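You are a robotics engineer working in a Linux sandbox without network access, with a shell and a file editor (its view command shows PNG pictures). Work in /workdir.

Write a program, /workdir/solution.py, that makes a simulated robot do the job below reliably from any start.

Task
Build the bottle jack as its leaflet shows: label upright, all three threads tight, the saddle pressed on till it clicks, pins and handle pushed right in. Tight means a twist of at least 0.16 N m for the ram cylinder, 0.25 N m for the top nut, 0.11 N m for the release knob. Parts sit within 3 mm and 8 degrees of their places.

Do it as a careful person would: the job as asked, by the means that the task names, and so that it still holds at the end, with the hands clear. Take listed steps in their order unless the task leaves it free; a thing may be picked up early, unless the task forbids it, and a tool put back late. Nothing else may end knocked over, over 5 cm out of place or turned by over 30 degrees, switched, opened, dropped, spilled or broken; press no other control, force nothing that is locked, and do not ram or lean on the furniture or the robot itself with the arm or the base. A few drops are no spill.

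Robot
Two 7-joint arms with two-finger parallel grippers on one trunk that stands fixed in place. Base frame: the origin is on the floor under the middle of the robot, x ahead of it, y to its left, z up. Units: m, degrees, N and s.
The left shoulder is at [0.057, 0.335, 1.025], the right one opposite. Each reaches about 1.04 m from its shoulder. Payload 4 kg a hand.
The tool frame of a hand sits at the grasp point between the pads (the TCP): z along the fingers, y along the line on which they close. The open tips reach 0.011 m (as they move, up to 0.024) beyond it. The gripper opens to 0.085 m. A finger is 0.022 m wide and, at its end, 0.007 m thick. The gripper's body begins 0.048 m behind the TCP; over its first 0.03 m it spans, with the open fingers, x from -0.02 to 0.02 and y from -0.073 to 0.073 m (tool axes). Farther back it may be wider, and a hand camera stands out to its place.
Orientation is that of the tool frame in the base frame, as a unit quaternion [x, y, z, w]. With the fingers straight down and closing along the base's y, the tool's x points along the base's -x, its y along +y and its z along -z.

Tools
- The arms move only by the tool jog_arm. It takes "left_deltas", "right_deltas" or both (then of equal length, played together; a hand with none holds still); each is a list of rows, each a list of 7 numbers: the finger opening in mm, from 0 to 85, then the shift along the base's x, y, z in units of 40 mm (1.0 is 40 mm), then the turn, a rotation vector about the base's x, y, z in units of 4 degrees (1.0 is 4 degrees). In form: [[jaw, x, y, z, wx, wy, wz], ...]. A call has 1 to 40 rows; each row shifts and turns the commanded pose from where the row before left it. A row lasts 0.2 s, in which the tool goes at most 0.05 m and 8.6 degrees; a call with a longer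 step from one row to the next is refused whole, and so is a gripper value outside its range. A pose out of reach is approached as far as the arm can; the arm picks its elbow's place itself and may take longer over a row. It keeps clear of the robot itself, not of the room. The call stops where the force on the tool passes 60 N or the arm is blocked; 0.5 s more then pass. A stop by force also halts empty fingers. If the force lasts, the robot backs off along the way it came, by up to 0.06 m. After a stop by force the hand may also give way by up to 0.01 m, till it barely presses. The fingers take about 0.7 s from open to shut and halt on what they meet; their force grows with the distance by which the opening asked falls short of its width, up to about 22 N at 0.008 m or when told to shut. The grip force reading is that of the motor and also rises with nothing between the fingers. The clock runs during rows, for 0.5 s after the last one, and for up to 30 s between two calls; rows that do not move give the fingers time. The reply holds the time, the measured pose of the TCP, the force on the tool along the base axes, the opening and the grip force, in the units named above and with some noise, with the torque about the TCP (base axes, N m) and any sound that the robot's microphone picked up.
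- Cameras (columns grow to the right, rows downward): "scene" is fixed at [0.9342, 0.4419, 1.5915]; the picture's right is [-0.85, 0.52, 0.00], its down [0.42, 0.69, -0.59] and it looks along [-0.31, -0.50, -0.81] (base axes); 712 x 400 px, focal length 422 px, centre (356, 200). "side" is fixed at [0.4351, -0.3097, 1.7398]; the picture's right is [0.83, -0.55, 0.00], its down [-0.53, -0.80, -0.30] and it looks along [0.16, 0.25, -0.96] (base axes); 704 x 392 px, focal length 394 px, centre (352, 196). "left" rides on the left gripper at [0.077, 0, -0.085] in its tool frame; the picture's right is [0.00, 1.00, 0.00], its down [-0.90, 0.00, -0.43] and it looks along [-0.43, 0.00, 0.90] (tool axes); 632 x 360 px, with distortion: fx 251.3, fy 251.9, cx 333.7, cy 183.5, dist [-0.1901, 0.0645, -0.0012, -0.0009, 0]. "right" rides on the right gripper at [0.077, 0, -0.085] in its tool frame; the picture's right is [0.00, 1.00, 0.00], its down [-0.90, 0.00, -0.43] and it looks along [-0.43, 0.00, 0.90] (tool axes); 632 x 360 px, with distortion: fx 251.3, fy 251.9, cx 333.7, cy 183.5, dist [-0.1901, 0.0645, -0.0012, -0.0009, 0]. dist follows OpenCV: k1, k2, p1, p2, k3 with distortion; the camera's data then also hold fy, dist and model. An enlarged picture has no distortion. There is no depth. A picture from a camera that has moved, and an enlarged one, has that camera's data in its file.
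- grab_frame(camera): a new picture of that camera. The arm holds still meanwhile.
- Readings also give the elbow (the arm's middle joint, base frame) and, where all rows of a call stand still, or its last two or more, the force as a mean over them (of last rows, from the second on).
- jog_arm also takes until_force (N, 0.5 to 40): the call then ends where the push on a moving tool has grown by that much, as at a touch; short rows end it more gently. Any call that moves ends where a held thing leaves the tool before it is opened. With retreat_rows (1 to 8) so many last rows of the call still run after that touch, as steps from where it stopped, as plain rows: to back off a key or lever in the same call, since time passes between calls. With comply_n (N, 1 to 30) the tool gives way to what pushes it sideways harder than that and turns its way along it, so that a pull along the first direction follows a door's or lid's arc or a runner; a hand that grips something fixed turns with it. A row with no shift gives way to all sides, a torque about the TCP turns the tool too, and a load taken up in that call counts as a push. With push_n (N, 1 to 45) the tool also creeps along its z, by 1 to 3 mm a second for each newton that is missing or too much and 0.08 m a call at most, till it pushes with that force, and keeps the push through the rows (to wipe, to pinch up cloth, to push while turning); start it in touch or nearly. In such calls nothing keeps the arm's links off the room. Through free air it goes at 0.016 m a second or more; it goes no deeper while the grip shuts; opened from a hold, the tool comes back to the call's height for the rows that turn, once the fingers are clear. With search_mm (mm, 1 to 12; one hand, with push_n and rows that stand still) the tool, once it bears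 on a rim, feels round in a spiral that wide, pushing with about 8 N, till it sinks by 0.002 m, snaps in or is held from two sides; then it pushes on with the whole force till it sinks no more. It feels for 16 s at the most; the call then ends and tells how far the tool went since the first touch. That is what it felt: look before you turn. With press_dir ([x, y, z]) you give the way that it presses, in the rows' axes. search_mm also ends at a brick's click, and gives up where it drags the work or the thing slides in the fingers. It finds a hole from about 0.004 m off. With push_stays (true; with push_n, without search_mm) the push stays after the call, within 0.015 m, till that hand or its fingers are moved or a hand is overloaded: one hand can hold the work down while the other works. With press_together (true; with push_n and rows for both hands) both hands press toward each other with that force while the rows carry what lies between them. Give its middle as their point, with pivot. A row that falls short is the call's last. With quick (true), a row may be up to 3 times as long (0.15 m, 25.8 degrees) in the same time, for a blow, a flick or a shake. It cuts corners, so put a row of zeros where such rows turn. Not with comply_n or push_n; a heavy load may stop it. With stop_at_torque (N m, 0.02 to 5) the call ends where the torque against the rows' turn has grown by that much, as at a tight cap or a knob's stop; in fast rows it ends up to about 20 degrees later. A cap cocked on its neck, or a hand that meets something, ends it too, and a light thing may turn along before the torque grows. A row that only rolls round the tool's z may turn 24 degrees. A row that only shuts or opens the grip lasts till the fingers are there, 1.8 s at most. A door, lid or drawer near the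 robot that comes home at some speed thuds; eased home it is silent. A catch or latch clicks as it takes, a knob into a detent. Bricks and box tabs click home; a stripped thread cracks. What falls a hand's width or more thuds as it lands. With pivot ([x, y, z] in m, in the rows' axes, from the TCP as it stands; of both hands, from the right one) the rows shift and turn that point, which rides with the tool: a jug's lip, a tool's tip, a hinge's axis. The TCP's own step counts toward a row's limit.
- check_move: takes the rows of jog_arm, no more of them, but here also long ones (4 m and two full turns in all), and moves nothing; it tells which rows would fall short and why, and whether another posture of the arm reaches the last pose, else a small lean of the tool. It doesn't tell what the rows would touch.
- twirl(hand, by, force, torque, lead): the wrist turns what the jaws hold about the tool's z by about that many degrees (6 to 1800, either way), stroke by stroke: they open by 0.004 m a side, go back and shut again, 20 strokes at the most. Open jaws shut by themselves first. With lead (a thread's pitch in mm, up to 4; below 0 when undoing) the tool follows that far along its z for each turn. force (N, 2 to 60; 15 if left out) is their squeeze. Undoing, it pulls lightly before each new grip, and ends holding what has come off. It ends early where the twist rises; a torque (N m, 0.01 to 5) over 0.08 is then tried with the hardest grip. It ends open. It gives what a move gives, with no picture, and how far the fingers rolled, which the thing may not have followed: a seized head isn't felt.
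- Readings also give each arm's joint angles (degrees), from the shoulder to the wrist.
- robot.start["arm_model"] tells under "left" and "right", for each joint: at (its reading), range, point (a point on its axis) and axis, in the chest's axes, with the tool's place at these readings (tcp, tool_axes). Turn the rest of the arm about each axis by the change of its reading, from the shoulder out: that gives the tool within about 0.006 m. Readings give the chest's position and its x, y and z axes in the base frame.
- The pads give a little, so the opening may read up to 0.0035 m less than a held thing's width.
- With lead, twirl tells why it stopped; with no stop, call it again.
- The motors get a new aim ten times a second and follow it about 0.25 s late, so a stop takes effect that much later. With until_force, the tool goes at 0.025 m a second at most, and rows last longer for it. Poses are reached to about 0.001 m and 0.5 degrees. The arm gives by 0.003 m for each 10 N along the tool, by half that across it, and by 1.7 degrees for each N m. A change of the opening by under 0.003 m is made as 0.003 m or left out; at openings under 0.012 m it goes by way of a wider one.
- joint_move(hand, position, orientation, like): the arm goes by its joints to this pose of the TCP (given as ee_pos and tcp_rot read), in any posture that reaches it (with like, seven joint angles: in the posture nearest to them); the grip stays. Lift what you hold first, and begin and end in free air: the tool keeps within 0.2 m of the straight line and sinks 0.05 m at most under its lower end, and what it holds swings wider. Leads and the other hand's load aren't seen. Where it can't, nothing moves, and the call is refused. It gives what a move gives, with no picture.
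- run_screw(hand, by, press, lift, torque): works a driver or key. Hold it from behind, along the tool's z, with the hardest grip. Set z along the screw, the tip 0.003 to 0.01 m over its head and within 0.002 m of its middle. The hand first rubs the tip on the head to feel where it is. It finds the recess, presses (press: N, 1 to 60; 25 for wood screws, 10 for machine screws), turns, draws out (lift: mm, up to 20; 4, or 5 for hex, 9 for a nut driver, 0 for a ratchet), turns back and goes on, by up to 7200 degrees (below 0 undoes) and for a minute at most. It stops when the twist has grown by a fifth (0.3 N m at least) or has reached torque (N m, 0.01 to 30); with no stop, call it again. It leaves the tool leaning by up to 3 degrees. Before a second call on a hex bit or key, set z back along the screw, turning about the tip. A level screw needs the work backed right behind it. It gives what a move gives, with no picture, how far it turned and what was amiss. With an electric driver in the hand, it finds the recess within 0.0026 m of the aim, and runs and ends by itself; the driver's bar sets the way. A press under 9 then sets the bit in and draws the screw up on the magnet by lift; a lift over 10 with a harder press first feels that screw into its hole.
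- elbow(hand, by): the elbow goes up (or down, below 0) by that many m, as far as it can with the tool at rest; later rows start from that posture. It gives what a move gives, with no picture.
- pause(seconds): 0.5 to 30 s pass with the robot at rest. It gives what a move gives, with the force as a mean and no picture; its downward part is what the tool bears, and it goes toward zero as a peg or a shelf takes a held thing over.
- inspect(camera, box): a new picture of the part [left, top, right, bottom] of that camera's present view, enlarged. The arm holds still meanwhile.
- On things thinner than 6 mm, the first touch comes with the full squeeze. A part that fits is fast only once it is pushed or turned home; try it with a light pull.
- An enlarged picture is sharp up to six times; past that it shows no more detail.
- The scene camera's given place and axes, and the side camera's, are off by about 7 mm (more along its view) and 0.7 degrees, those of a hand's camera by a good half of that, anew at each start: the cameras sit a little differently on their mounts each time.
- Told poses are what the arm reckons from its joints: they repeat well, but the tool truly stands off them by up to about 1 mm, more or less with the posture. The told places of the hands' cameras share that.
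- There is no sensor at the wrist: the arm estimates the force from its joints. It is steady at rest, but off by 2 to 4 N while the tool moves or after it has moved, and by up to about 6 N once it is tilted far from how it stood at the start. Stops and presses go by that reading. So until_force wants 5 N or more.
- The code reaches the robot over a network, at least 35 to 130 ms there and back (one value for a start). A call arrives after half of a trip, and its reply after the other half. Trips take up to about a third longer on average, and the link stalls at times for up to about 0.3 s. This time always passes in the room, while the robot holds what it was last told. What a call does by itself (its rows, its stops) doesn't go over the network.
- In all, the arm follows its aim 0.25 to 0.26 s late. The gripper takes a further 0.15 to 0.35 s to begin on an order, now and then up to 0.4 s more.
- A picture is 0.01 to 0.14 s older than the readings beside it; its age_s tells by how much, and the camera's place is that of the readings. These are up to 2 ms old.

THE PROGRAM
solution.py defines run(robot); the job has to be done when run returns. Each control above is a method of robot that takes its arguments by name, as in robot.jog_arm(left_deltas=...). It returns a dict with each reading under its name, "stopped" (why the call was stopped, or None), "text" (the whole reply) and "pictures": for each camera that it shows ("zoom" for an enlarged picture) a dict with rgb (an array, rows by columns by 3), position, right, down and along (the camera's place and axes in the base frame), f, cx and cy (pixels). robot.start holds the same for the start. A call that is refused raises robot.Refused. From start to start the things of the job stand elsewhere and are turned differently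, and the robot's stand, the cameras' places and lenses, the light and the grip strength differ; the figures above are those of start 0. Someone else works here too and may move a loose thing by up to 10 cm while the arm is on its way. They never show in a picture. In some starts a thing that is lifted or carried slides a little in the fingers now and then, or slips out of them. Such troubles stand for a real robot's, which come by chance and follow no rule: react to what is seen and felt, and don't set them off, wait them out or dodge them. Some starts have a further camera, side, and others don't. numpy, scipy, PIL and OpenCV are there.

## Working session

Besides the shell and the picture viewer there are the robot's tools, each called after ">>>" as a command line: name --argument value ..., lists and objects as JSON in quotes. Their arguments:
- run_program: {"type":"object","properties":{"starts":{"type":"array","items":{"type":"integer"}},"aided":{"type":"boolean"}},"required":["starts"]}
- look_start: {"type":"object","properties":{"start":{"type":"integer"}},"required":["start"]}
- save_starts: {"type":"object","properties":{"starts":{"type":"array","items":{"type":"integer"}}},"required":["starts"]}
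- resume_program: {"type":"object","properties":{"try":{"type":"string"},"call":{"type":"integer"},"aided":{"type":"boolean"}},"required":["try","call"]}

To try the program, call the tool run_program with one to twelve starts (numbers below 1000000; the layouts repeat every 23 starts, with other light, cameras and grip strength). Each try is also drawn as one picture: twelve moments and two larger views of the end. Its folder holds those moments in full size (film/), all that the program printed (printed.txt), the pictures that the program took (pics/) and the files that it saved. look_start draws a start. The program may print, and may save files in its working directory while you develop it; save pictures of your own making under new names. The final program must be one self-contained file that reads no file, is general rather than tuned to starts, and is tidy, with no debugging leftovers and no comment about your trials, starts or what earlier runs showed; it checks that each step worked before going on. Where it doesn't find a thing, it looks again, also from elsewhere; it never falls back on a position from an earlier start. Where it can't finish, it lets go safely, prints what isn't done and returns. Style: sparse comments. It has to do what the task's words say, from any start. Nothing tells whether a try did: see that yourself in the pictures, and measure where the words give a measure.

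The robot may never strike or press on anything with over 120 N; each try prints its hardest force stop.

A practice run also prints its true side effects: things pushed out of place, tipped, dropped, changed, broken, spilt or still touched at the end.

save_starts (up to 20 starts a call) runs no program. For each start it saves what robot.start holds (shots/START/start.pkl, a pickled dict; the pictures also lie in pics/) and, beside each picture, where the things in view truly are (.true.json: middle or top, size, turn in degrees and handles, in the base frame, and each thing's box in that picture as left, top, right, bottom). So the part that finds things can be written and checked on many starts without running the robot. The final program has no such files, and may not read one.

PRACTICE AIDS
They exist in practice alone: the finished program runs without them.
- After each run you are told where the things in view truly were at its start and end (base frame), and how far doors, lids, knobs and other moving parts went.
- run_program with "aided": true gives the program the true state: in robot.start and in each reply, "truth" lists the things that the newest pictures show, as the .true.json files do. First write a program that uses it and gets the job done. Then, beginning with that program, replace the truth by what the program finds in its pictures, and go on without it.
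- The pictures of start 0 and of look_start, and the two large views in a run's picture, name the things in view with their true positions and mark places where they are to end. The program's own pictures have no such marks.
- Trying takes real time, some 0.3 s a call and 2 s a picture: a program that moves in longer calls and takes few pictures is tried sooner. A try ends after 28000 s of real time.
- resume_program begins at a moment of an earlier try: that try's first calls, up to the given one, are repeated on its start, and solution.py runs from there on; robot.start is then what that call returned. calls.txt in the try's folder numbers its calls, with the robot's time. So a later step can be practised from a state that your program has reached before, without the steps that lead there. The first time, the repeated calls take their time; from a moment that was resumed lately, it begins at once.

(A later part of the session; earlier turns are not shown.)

>>> run_program --starts '[1,4,8,11,15,18]' --aided true

```text
start 1: the program ran to its end; ended at 1119 s after 725 calls; force stops 0; side effects: none; picture: runs/066_start1/film.png
truly, at the start (base frame, m): tank o-ring middle [0.482, 0.096, 0.769], turned -90.0 degrees; oil tank middle [0.69, -0.12, 0.79], turned -2.0 degrees; jack ram middle [0.582, 0.193, 0.82], turned -90.0 degrees; wiper ring middle [0.494, 0.191, 0.769], turned -90.0 degrees; pump plunger middle [0.629, -0.276, 0.786], turned -83.0 degrees; pump lever middle [0.416, -0.133, 0.753], turned 113.0 degrees; clevis pin middle [0.509, -0.296, 0.775], turned -83.0 degrees; clevis pin middle [0.516, -0.353, 0.775], turned -83.0 degrees; jack handle middle [0.608, -0.411, 0.778], turned 7.0 degrees; ram cylinder middle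 [0.672, -0.017, 0.756], turned -56.0 degrees; top nut middle [0.558, 0.287, 0.753], turned 10.0 degrees; jack saddle middle [0.688, -0.269, 0.758], turned -83.0 degrees; release knob middle [0.672, -0.192, 0.753], turned -62.0 degrees; jack parts board middle [0.574, 0.141, 0.755], turned -90.0 degrees; jack parts board middle [0.6, -0.347, 0.759], turned -83.0 degrees; o-ring carton middle [0.459, 0.376, 0.75], turned -4.0 degrees
truly, at the end (base frame, m): tank o-ring middle [0.5, 0.075, 0.767], turned -94.0 degrees; oil tank middle [0.759, -0.077, 0.767], turned -39.0 degrees; jack ram middle [0.645, 0.087, 0.77], turned -22.0 degrees; wiper ring middle [0.5, 0.183, 0.767], turned -108.0 degrees; pump plunger middle [0.629, -0.276, 0.786], turned -88.0 degrees; pump lever middle [0.412, -0.149, 0.753], turned 115.0 degrees; clevis pin middle [0.508, -0.233, 0.76], turned -159.0 degrees; clevis pin middle [0.507, -0.312, 0.765], turned 97.0 degrees; jack handle middle [0.591, -0.386, 0.78], turned 26.0 degrees; ram cylinder middle [0.679, -0.009, 0.755], turned 36.0 degrees; top nut middle [0.552, 0.28, 0.753], turned 9.0 degrees; jack saddle middle [0.689, -0.268, 0.758], turned -83.0 degrees; release knob middle [0.677, -0.161, 0.749], turned 65.0 degrees; jack parts board middle [0.574, 0.141, 0.755], turned -90.0 degrees; jack base middle [0.589, -0.09, 0.788], turned -90.0 degrees
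truly, parts that move: seal kit box left front ear turns from 90 (shut) to 0 (open) degrees: -0 at the start, -0 to -0 on the way, -0 at the end; seal kit box left side turns from 90 (shut) to 0 (open) degrees: 0 at the start, 0 to 0 on the way, 0 at the end
done 0 calls 725 clock 1115 real 884

start 4: the program ran to its end; ended at 1105 s after 702 calls; force stops 0; side effects: none; picture: runs/066_start4/film.png
truly, at the start (base frame, m): tank o-ring middle [0.453, 0.137, 0.769], turned -78.0 degrees; oil tank middle [0.712, 0.039, 0.79], turned 175.0 degrees; jack ram middle [0.53, 0.253, 0.82], turned -78.0 degrees; wiper ring middle [0.444, 0.232, 0.769], turned -78.0 degrees; pump plunger middle [0.646, -0.254, 0.786], turned -96.0 degrees; pump lever middle [0.581, -0.282, 0.771], turned -96.0 degrees; clevis pin middle [0.524, -0.246, 0.775], turned -96.0 degrees; clevis pin middle [0.519, -0.304, 0.775], turned -96.0 degrees; jack handle middle [0.595, -0.38, 0.778], turned -6.0 degrees; ram cylinder middle [0.404, -0.051, 0.756], turned -177.0 degrees; top nut middle [0.4, 0.038, 0.753], turned -19.0 degrees; jack saddle middle [0.705, -0.261, 0.758], turned -96.0 degrees; release knob middle [0.685, -0.128, 0.753], turned 163.0 degrees; jack parts board middle [0.533, 0.2, 0.755], turned -78.0 degrees; jack base middle [0.589, -0.04, 0.788], turned -90.0 degrees; paste tin middle [0.559, 0.426, 0.749], turned -90.0 degrees
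truly, at the end (base frame, m): tank o-ring middle [0.521, 0.089, 0.752], turned -92.0 degrees; oil tank middle [0.716, 0.097, 0.768], turned -49.0 degrees; jack ram middle [0.581, 0.189, 0.832], turned -80.0 degrees; wiper ring middle [0.43, -0.048, 0.742], turned -113.0 degrees; pump plunger middle [0.646, -0.255, 0.786], turned -93.0 degrees; pump lever middle [0.586, -0.248, 0.771], turned -95.0 degrees; clevis pin middle [0.487, -0.138, 0.747], turned -99.0 degrees; clevis pin middle [0.507, -0.302, 0.774], turned -96.0 degrees; jack handle middle [0.559, -0.264, 0.788], turned 165.0 degrees; ram cylinder middle [0.373, -0.053, 0.756], turned -178.0 degrees; top nut middle [0.428, 0.037, 0.753], turned -24.0 degrees; jack saddle middle [0.703, -0.241, 0.768], turned -91.0 degrees; release knob middle [0.665, -0.073, 0.752], turned 156.0 degrees; jack parts board middle [0.533, 0.201, 0.755], turned -78.0 degrees; jack parts board middle [0.601, -0.316, 0.759], turned -96.0 degrees
truly, parts that move: seal kit box left front ear turns from 90 (shut) to 0 (open) degrees: -0 at the start, -0 to -0 on the way, -0 at the end
done 0 calls 702 clock 1100 real 861

start 8: the program ran to its end; ended at 1091 s after 748 calls; force stops 0; side effects: none; picture: runs/066_start8/film.png
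truly, at the start (base frame, m): tank o-ring middle [0.465, 0.191, 0.769], turned -96.0 degrees; oil tank middle [0.696, -0.006, 0.79], turned -179.0 degrees; jack ram middle [0.575, 0.276, 0.82], turned -96.0 degrees; wiper ring middle [0.487, 0.284, 0.769], turned -96.0 degrees; pump plunger middle [0.6, -0.177, 0.786], turned -88.0 degrees; pump lever middle [0.407, -0.05, 0.753], turned -65.0 degrees; clevis pin middle [0.479, -0.185, 0.775], turned -88.0 degrees; clevis pin middle [0.481, -0.243, 0.775], turned -88.0 degrees; jack handle middle [0.566, -0.309, 0.778], turned 2.0 degrees; ram cylinder middle [0.647, 0.382, 0.756], turned -12.0 degrees; top nut middle [0.557, 0.185, 0.771], turned -96.0 degrees; jack saddle middle [0.623, -0.107, 0.75], turned -88.0 degrees; release knob middle [0.68, -0.077, 0.753], turned -46.0 degrees; jack parts board middle [0.564, -0.244, 0.759], turned -88.0 degrees; jack base middle [0.589, 0.01, 0.788], turned -90.0 degrees; paste tin middle [0.559, 0.476, 0.749], turned -90.0 degrees
truly, at the end (base frame, m): tank o-ring middle [0.47, 0.186, 0.769], turned -91.0 degrees; oil tank middle [0.659, 0.092, 0.778], turned 130.0 degrees; jack ram middle [0.575, 0.276, 0.82], turned -105.0 degrees; wiper ring middle [0.574, -0.196, 0.76], turned 162.0 degrees; pump plunger middle [0.6, -0.177, 0.786], turned -75.0 degrees; pump lever middle [0.405, -0.036, 0.753], turned -65.0 degrees; clevis pin middle [0.477, -0.139, 0.747], turned -90.0 degrees; clevis pin middle [0.385, -0.238, 0.747], turned -87.0 degrees; jack handle middle [0.589, -0.271, 0.779], turned -41.0 degrees; ram cylinder middle [0.648, 0.378, 0.756], turned -102.0 degrees; top nut middle [0.586, 0.107, 0.761], turned -72.0 degrees; jack saddle middle [0.62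, -0.085, 0.751], turned -100.0 degrees; release knob middle [0.563, -0.072, 0.752], turned 60.0 degrees; jack parts board middle [0.561, 0.226, 0.755], turned -96.0 degrees; jack parts board middle [0.564, -0.244, 0.759], turned -88.0 degrees; jack base middle [0.589, 0.01, 0.788], turned -90.0 degrees
truly, parts that move: seal kit box left front ear turns from 90 (shut) to 0 (open) degrees: -0 at the start, -0 to -0 on the way, -0 at the end
done 0 calls 748 clock 1088 real 903

start 11: the program ran to its end; ended at 1216 s after 775 calls; force stops 0; side effects: none; picture: runs/066_start11/film.png
truly, at the start (base frame, m): tank o-ring middle [0.487, 0.054, 0.769], turned -93.0 degrees; oil tank middle [0.657, 0.282, 0.79], turned -170.0 degrees; jack ram middle [0.592, 0.146, 0.82], turned -93.0 degrees; wiper ring middle [0.505, 0.148, 0.769], turned -93.0 degrees; pump plunger middle [0.611, -0.296, 0.786], turned -85.0 degrees; pump lever middle [0.553, -0.336, 0.771], turned -85.0 degrees; clevis pin middle [0.491, -0.311, 0.775], turned -85.0 degrees; clevis pin middle [0.496, -0.369, 0.775], turned -85.0 degrees; jack handle middle [0.586, -0.429, 0.778], turned 5.0 degrees; ram cylinder middle [0.762, -0.132, 0.756], turned 113.0 degrees; top nut middle [0.478, -0.072, 0.753], turned -84.0 degrees; jack saddle middle [0.671, -0.29, 0.758], turned -85.0 degrees; release knob middle [0.438, -0.184, 0.753], turned 152.0 degrees; jack parts board middle [0.582, 0.094, 0.755], turned -93.0 degrees; jack parts board middle [0.58, -0.365, 0.759], turned -85.0 degrees; jack base middle [0.639, -0.09, 0.788], turned -90.0 degrees
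truly, at the end (base frame, m): tank o-ring middle [0.444, 0.054, 0.757], turned -112.0 degrees; oil tank middle [0.688, 0.143, 0.808], turned -133.0 degrees; jack ram middle [0.623, 0.116, 0.832], turned -105.0 degrees; wiper ring middle [0.518, 0.134, 0.766], turned -98.0 degrees; pump plunger middle [0.619, -0.279, 0.798], turned -85.0 degrees; pump lever middle [0.554, -0.331, 0.771], turned -84.0 degrees; clevis pin middle [0.514, -0.286, 0.765], turned -87.0 degrees; clevis pin middle [0.474, -0.372, 0.771], turned -83.0 degrees; jack handle middle [0.605, -0.317, 0.768], turned 118.0 degrees; ram cylinder middle [0.806, -0.025, 0.756], turned 7.0 degrees; top nut middle [0.554, -0.024, 0.753], turned -157.0 degrees; jack saddle middle [0.681, -0.207, 0.751], turned -101.0 degrees; release knob middle [0.469, -0.159, 0.752], turned 143.0 degrees; jack base middle [0.639, -0.09, 0.788], turned -90.0 degrees; jack parts board middle [0.582, 0.095, 0.755], turned -93.0 degrees; jack parts board middle [0.58, -0.365, 0.759], turned -85.0 degrees
truly, parts that move: seal kit box left front ear turns from 90 (shut) to 0 (open) degrees: -0 at the start, -0 to -0 on the way, -0 at the end
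done 0 calls 775 clock 1211 real 972

start 15: the program ran to its end; ended at 1156 s after 746 calls; force stops 0; side effects: none; picture: runs/066_start15/film.png
truly, at the start (base frame, m): tank o-ring middle [0.433, 0.105, 0.769], turned -110.0 degrees; oil tank middle [0.632, 0.126, 0.808], turned -110.0 degrees; jack ram middle [0.56, 0.162, 0.82], turned -110.0 degrees; wiper ring middle [0.476, 0.19, 0.769], turned -110.0 degrees; pump plunger middle [0.568, -0.295, 0.786], turned -84.0 degrees; pump lever middle [0.413, -0.138, 0.753], turned -103.0 degrees; clevis pin middle [0.448, -0.311, 0.775], turned -84.0 degrees; clevis pin middle [0.453, -0.369, 0.775], turned -84.0 degrees; jack handle middle [0.543, -0.429, 0.778], turned 6.0 degrees; ram cylinder middle [0.477, -0.17, 0.756], turned -79.0 degrees; top nut middle [0.725, -0.148, 0.753], turned -79.0 degrees; jack saddle middle [0.628, -0.289, 0.758], turned -84.0 degrees; release knob middle [0.719, -0.255, 0.753], turned 142.0 degrees; jack parts board middle [0.534, 0.116, 0.755], turned -110.0 degrees; jack parts board middle [0.537, -0.365, 0.759], turned -84.0 degrees; jack base middle [0.589, -0.14, 0.788], turned -90.0 degrees
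truly, at the end (base frame, m): 
truly, parts that move: seal kit box left front ear turns from 90 (shut) to 0 (open) degrees: -0 at the start, -0 to -0 on the way, -0 at the end; seal kit box left side turns from 90 (shut) to 0 (open) degrees: 0 at the start, 0 to 0 on the way, 0 at the end
done 0 calls 746 clock 1153 real 917

start 18: the program ran to its end; ended at 972 s after 653 calls; force stops 0; side effects: none; picture: runs/066_start18/film.png
truly, at the start (base frame, m): tank o-ring middle [0.566, 0.042, 0.769], turned -86.0 degrees; oil tank middle [0.552, 0.285, 0.79], turned 4.0 degrees; jack ram middle [0.659, 0.146, 0.82], turned -86.0 degrees; wiper ring middle [0.571, 0.138, 0.769], turned -86.0 degrees; pump plunger middle [0.663, -0.245, 0.786], turned -101.0 degrees; pump lever middle [0.75, -0.101, 0.753], turned -75.0 degrees; clevis pin middle [0.543, -0.225, 0.775], turned -101.0 degrees; clevis pin middle [0.532, -0.282, 0.775], turned -101.0 degrees; jack handle middle [0.6, -0.365, 0.778], turned -11.0 degrees; ram cylinder middle [0.712, 0.235, 0.756], turned -7.0 degrees; top nut middle [0.657, 0.054, 0.771], turned -86.0 degrees; jack saddle middle [0.722, -0.257, 0.758], turned -101.0 degrees; release knob middle [0.79, -0.333, 0.753], turned 72.0 degrees; jack parts board middle [0.655, 0.094, 0.755], turned -86.0 degrees; jack parts board middle [0.613, -0.302, 0.759], turned -101.0 degrees; o-ring carton middle [0.509, 0.376, 0.75], turned -4.0 degrees
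truly, at the end (base frame, m): tank o-ring middle [0.565, 0.041, 0.77], turned -86.0 degrees; oil tank middle [1.068, 0.352, 0.767], turned -176.0 degrees; jack ram middle [0.605, 0.143, 0.77], turned 4.0 degrees; wiper ring middle [0.585, 0.083, 0.76], turned -111.0 degrees; pump plunger middle [0.649, -0.246, 0.798], turned -94.0 degrees; pump lever middle [0.801, -0.099, 0.751], turned -85.0 degrees; clevis pin middle [0.512, -0.174, 0.747], turned -66.0 degrees; clevis pin middle [0.546, -0.243, 0.765], turned -95.0 degrees; jack handle middle [0.54, -0.5, 0.75], turned -30.0 degrees; ram cylinder middle [0.725, 0.338, 0.755], turned 83.0 degrees; top nut middle [0.657, 0.049, 0.771], turned -83.0 degrees; jack saddle middle [0.722, -0.257, 0.758], turned -101.0 degrees; release knob middle [0.761, -0.314, 0.753], turned 95.0 degrees; jack parts board middle [0.613, -0.302, 0.759], turned -101.0 degrees; jack base middle [0.639, -0.09, 0.788], turned -90.0 degrees; jack parts board middle [0.655, 0.094, 0.755], turned -86.0 degrees
truly, parts that move: seal kit box left front ear turns from 90 (shut) to 0 (open) degrees: -0 at the start, -0 to -0 on the way, -0 at the end
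done 0 calls 653 clock 968 real 837
```

```bash
cd /workdir && ls && ls src && wc -l src/*.py && cp -r src src_066 && ls runs | tail -20
```

```text
__pycache__
exp
lib0.py
pics
runs
shots
solution.py
src
src_047
src_056
src_057
src_062
src_065
start0
tools
00_head.py
10_hand.py
15_shapes.py
20_vision.py
30_arm.py
40_parts.py
45_bench.py
50_plan.py
60_job.py
90_dev.py
   329 src/00_head.py
    70 src/10_hand.py
    38 src/15_shapes.py
   222 src/20_vision.py
   279 src/30_arm.py
   177 src/40_parts.py
   251 src/45_bench.py
   182 src/50_plan.py
   453 src/60_job.py
   163 src/90_dev.py
  2164 total
064_start14
064_start3
064_start8
064_start9
065_start12
065_start13
065_start2
065_start21
065_start22
065_start3
065_start5
065_start6
065_start7
065_start9
066_start1
066_start11
066_start15
066_start18
066_start4
066_start8
```

```bash
cd /workdir && cat src/45_bench.py
```

```text
# ---------------------------------------------------------------- finding things

LOW, HIGH = (0.3, -0.58), (0.96, 0.48)
SURE, LIKELY, FAINT = 0.55, 0.42, 0.36


def lying(thing, T):
    return slack(shift(apply(T, thing.shape.centre)), (4, 4, 0.25), (0.3, 0.3, 5))


def nearest_fit(thing, starts, view, give, others, further=()):
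    """The best fit from several starts; the first of them is preferred, the further ones are a last resort."""
    best = fit(thing.shape, starts[0], [view], give, others)
    for poses, spreads, enough, margin in ((starts, FINE, 0.65, 0.02), (further, COARSE, SURE, 0.12)):
        if best.score < enough:
            fits = [fit(thing.shape, T, [view], give, others, spreads) for T in poses]
            best = max([best, *fits], key=lambda f: f.score + margin * (f is best))
    return best


def label_pose(T, views, others):
    """The tank's pose with its label toward -x and upright, and whether an end of the label was in sight."""
    degrees, heights = np.arange(0, 360, 2), np.arange(23.5, 77)
    normals = circle(1, 0, len(degrees))
    points = apply(T, (28 * normals + heights[:, None, None] * Z) * MM).reshape(-1, 3)
    yellow = np.zeros(len(points))
    for view in views:
        facing = (unit(view.eye - points) * np.tile(normals @ T[:3, :3].T, (len(heights), 1))).sum(1) > 0.2
        shows = facing & view.inside(view.project(points)[0]) & ~hidden(points, view.eye, [*view.screens, *others])
        r, g, b = ((view.colours(points) + 10) / view.white).T
        yellow += shows * ((g - b > 0.25 * r) * 1.0 - ((g < 0.65 * r) & (g - b < 0.15 * r)))
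    windows = np.sign(yellow).reshape(len(heights), -1) @ (abs(wrap(degrees[:, None] - degrees)) < 63)
    votes = windows[6:-6].mean(0)
    likely = votes > votes.max() - 1.2
    middle = np.degrees(np.angle(np.exp(1j * np.radians(degrees[likely])).sum()))
    upright = (windows[-3:] - windows[:3]).mean(0)[votes.argmax()] > -15
    T = T @ turn(Z, middle + 180)
    return T if upright else T @ turn(X, 180, TANK.centre), likely.sum() < 6 and votes.max() > 6


class Bench:
    """What is known of the things on the bench. A thing's T is None while it is held or lost."""

    def __init__(self):
        self.things = {thing.name: thing for thing in catalogue()}
        self.fixtures = [thing for thing in self.things.values() if not isinstance(thing, Part)]
        self.parts = [thing for thing in self.things.values() if isinstance(thing, Part)]
        self.base, self.origin = self.things["base"], None

    def solids(self, *without):
        return [s for thing in self.things.values() if thing not in without for s in thing.solids]

    def obstacles(self, *without):
        return self.solids(*without) + ([] if self.origin is None else room(self.origin))

    def level(self, point):
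        """The height of the top that lies under this point."""
        slabs = [thing.solids[0] for thing in self.fixtures if thing.T is not None]
        return max([s.high[2] for s in slabs if (abs(s.local(point)) < s.size)[:2].all()], default=TABLE)

    def put(self, thing, T):
        if thing is self.base and thing.T is not None:
            for part in self.parts:
                if part.fitted:
                    part.T = T @ inv(thing.T) @ part.T
        thing.T = T

    def appraise(self, thing, T, views, spreads, by_colour=False):
        """Fits the thing in each view by itself and scores the mean pose by its edges, its colour and past misses."""
        others = self.solids(thing)
        fits = [fit(thing.shape, T, [view], lying(thing, T), others, spreads) for view in views]
        weights = np.array([f.length for f in fits]) + 1e-9
        score = np.average([f.score for f in fits], weights=weights)
        trust = weights * np.array([f.score + 0.01 for f in fits]) ** 4
        T = blend(fits[0].T, fits[-1].T, trust[-1] / trust.sum())
        if by_colour or thing.soft:
            score *= min(0.3 + np.mean(sum((view.tinted(thing, f.T, others) for f, view in zip(fits, views)), []) or [0]), 1)
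        misses = sum(norm(miss - apply(T, thing.shape.centre)) < 10 * MM for miss in thing.misses)
        return Fit(T, score * 0.8 ** misses, weights.sum())

    def claim(self, thing, mosaics):
        for view in mosaics:
            view.claim(thing.shape, self.appraise(thing, thing.T, [view], (2, 1)).T, self.solids(thing))

    def stays(self, thing, mosaics):
        """Whether the thing plainly is where it was last seen."""
        if thing.T is None:
            return False
        found = self.appraise(thing, thing.T, mosaics, (3, 1.6, 0.9))
        if found.score < 0.5 or norm(apply(found.T, thing.shape.centre) - thing.centre) > 5 * MM:
            return False
        self.claim(thing, mosaics)
        return True

    def identify(self, thing, candidates, mosaics, arms, needed, by_colour=False):
        """Takes the candidate that enlarged pictures bear out best, if one is good enough."""
        ranked = sorted((self.appraise(thing, T, mosaics, (3, 1.6, 0.9), by_colour) for T in candidates), key=lambda f: -f.score)
        best = None
        for rough in ranked[:4]:
            if rough.score < 0.25 or best and best.score > rough.score - 0.05:
                break
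            views = mosaics if thing in self.fixtures else [arm.shoot(apply(rough.T, thing.shape.hull), 6) for arm in arms]
            found = rough if thing in self.fixtures else self.appraise(thing, rough.T, views, (2, 1, 0.6, 0.4), by_colour)
            if found.score > (best.score if best else max(needed, thing.bar)):
                best, seen = found, views
        if best:
            self.put(thing, label_pose(best.T, seen, self.solids(thing))[0] if thing.shape is TANK else best.T)
            self.claim(thing, mosaics)
        return bool(best)

    def hunt_for(self, thing, rests, level, mosaics, arms, needed):
        found = hunt(thing.shape, [(shift(z=level) @ T, span) for T, span in rests], mosaics, LOW, HIGH, 40)
        if thing in self.fixtures:
            candidates = [T @ turn(Z, a, thing.shape.centre) for T in found[:3] for a in (0, 180)]
        else:
            candidates = [T for T in found if abs(self.level(apply(T, thing.shape.centre)) - level) < 3 * MM
                          and clearance(apply(T, thing.shape.hull), self.solids(thing), MM).min() > -5 * MM][:8]
        return self.identify(thing, candidates, mosaics, arms, needed, True)

    def survey(self, arms, due):
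        """Looks over the table from where the hands are; due is the part that may have dropped into its place."""
        mosaics = [arm.overlook(LOW, HIGH) for arm in arms]
        for thing in self.fixtures:
            if not self.stays(thing, mosaics):
                self.hunt_for(thing, thing.rests, TABLE, mosaics, arms, LIKELY)
        if self.base.T is None:
            return
        self.origin = self.base.T if self.origin is None else self.origin
        missing = []
        for part in self.parts:
            if part.fitted:
                self.claim(part, mosaics)
            elif part is due or not self.stays(part, mosaics):
                board, seat = self.things[part.seat[0]].T, part.seat[1]
                places = ([] if part.T is None else [part.T]) + ([] if board is None else [board @ seat])
                if not self.identify(part, places, mosaics, arms, LIKELY):
                    part.T = None
                    missing.append(part)
        place = self.base.T @ due.goal @ due.sag
        if due.T is None and due.offered and not due.soft:
            due.fitted = self.identify(due, [place @ mm(z=due.drop)], mosaics, arms, SURE)
        missing.sort(key=lambda part: -part.shape.radius)
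        for everywhere, part in product((False, True), missing):
            levels = (TABLE, TABLE + 17 * MM) if everywhere else (TABLE,)
            for level in levels:
                if part.T is None:
                    self.hunt_for(part, part.rests[:None if everywhere else 1], level, mosaics, arms, LIKELY if everywhere else SURE)
        if due.T is None and due.offered and due.soft:
            due.T, due.doubted = place, True
            due.fitted = any(self.height(due, arm, range(0, 17, 4)) is not None for arm in arms)
            due.T = due.T if due.fitted else None

    def spot(self, arm, thing):
        """Measures a lying thing from close by."""
        view = arm.shoot(apply(thing.T, thing.shape.hull), 14)
        starts = [mm(x, y) @ thing.T for x, y in product((0, -3, 3), repeat=2)]
        found = nearest_fit(thing, starts, view, lying(thing, thing.T), self.solids(thing))
        if found.score < thing.bar or thing.soft and np.mean(view.tinted(thing, found.T, []) or [1]) < 0.25:
            thing.misses.append(thing.centre)
            thing.T = None
            raise Trouble(f"the {thing.name} is not where it was seen")
        thing.T = found.T

    def fit_base(self, arm, others):
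        view = arm.shoot(apply(self.base.T, BASE.hull))
        flat = shift(*self.base.T[:2, 3], TABLE) @ turn(Z, yaw_of(self.base.T))
        starts = [shift(way) @ flat for way in (0 * Z, *circle(4 * MM, 0, 4))]
        further = [shift(way) @ flat for way in (*circle(10 * MM, 0, 6), *circle(20 * MM, 0, 10))]
        give = slack(flat @ mm(0, -34, 20), (2, 2, 0.5), (0.2, 0.2, 2))
        return nearest_fit(self.base, starts, view, give, [*self.solids(self.base), *others], further)

    def spot_base(self, arm, others=()):
        """Measures the base anew; where this hand sees little of it, the other one has to see it in its place."""
        found = self.fit_base(arm, others)
        if found.score > LIKELY:
            moved = apart(found.T, self.base.T)[0] > 8 * MM
            self.put(self.base, found.T)
            if moved:
                self.spot_base(arm, others)
        elif found.length > 60 * MM:
            found = self.fit_base(arm.partner, [*others, *arm.fingers(), *arm.bulk(arm.q)[:2]])
            if found.score < FAINT or apart(found.T, self.base.T)[0] > 5 * MM:
                raise Trouble("the base is not where it was seen")

    def spot_load(self, arm, view):
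        """Measures how the held part sits in the fingers, where it may have slid or swung."""
        part, T = arm.load, arm.T @ arm.held
        if part.soft:
            pinch = arm.T @ mm(-10, 0, tip_reach(4) - 1)
            found = fit(part.shape, T, [view], slack(pinch, (1, 0.3, 1), (2.5, 2.5, 2.5)), (), (2.5, *FINE))
            arm.held = inv(arm.T) @ (found.T if found.score > FAINT else T)
            return True
        pinch = arm.T @ mm(z=tip_reach(arm.opening) - 7)
        found = fit(part.shape, T, [view], slack(pinch, (0.8, 0.3, 0.4), (0.4, 0.8, 0.4)), (), FINE)
        if found.score < 0.65:
            starts = [mm(z=-down) @ turn(arm.T[:3, 1], swing, pos(pinch)) @ T for down in (0, 3, 6, 10) for swing in (0, -7, 7)]
            loose = nearest_fit(part, starts, view, slack(pinch, (4, 0.4, 4), (0.6, 8, 1)), ())
            found = loose if loose.score > found.score + 0.07 else found
        if found.score > 0.25:
            arm.held = inv(arm.T) @ found.T
        return found.score > 0.25

    def spot_place(self, arm):
        """Measures where the held part is to go on the jack."""
        part = arm.load
        into, load = self.things[part.into], part.shape.placed(arm.T @ arm.held)
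        self.spot_base(arm, load)
        mouth = apply(self.base.T @ part.goal @ mm(z=part.entry), circle(0.035, 0, 8))
        view = arm.shoot(mouth, 12)
        give = slack(shift(mouth.mean(0)), (1, 1, 0.3), (0.3, 0.3, 0.3 if into is self.base else 1))
        if into.shape is LEVER:
            into.T = self.base.T @ into.goal
            give = slack(into.T, (0.7, 0.7, 0.25), (0.25, 0.5, 2))
        found = fit(into.shape, into.T, [view], give, self.solids(into) + load, (2, *FINE))
        seen = found.T if found.score > LIKELY else into.T
        if into.shape is LEVER:
            return seen @ inv(into.goal) @ part.goal
        return shift(apply(seen @ inv(into.T), mouth.mean(0)) - mouth.mean(0)) @ self.base.T @ part.goal

    def height(self, part, arm, around):
        """How many mm short of its place a fitted part is, looked for at these heights; None if it is not there."""
        place = self.base.T @ part.goal @ part.sag
        place = frame(pos(place), part.T[:3, 1], place[:3, 2])
        view = arm.shoot(apply(place @ mm(z=np.mean(around)), part.shape.hull), 14)
        starts, others = [place @ mm(z=z) for z in around], self.solids(part)
        if part.soft:
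            fits = [Fit(T, np.mean(view.tinted(part, T, others, 0.75 if part.doubted else 0.5) or [0]), 0) for T in starts]
        else:
            give = slack(place, (0.6, 0.6, 6), (1, 1, 15 if part.shape is NUT else 2))
            if part.shape is HANDLE:
                give = slack(place, (0.8, 0.8, 6), (5, 5, 1))
            fits = [fit(part.shape, T, [view], give, others, COARSE[part.shape is not HANDLE:]) for T in starts]
        found = max(fits, key=lambda f: f.score)
        if found.score < FAINT:
            return None
        part.T = found.T
        return (inv(place) @ part.T)[2, 3] / MM

    def free_spots(self, part, count):
        """Spots on the table, some way apart, with the most room round them."""
        grid = apply(self.origin, np.array(list(product(range(-215, 140, 20), range(-400, 330, 20), [12]))) * MM)
        space = clearance(grid, self.obstacles(part), 0.1)
        space = np.minimum(space, (grid - pos(self.origin)) @ self.origin[:3, 0] + 0.265)
        worth = space - 0.15 * np.hypot(grid[:, 0] - 0.5, grid[:, 1])
        spots = []
        for i in np.argsort(-worth):
            if len(spots) < count and space[i] > 0.035 and all(norm(grid[i, :2] - other) > 0.05 for other in spots):
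                spots.append(grid[i, :2])
        return spots
```

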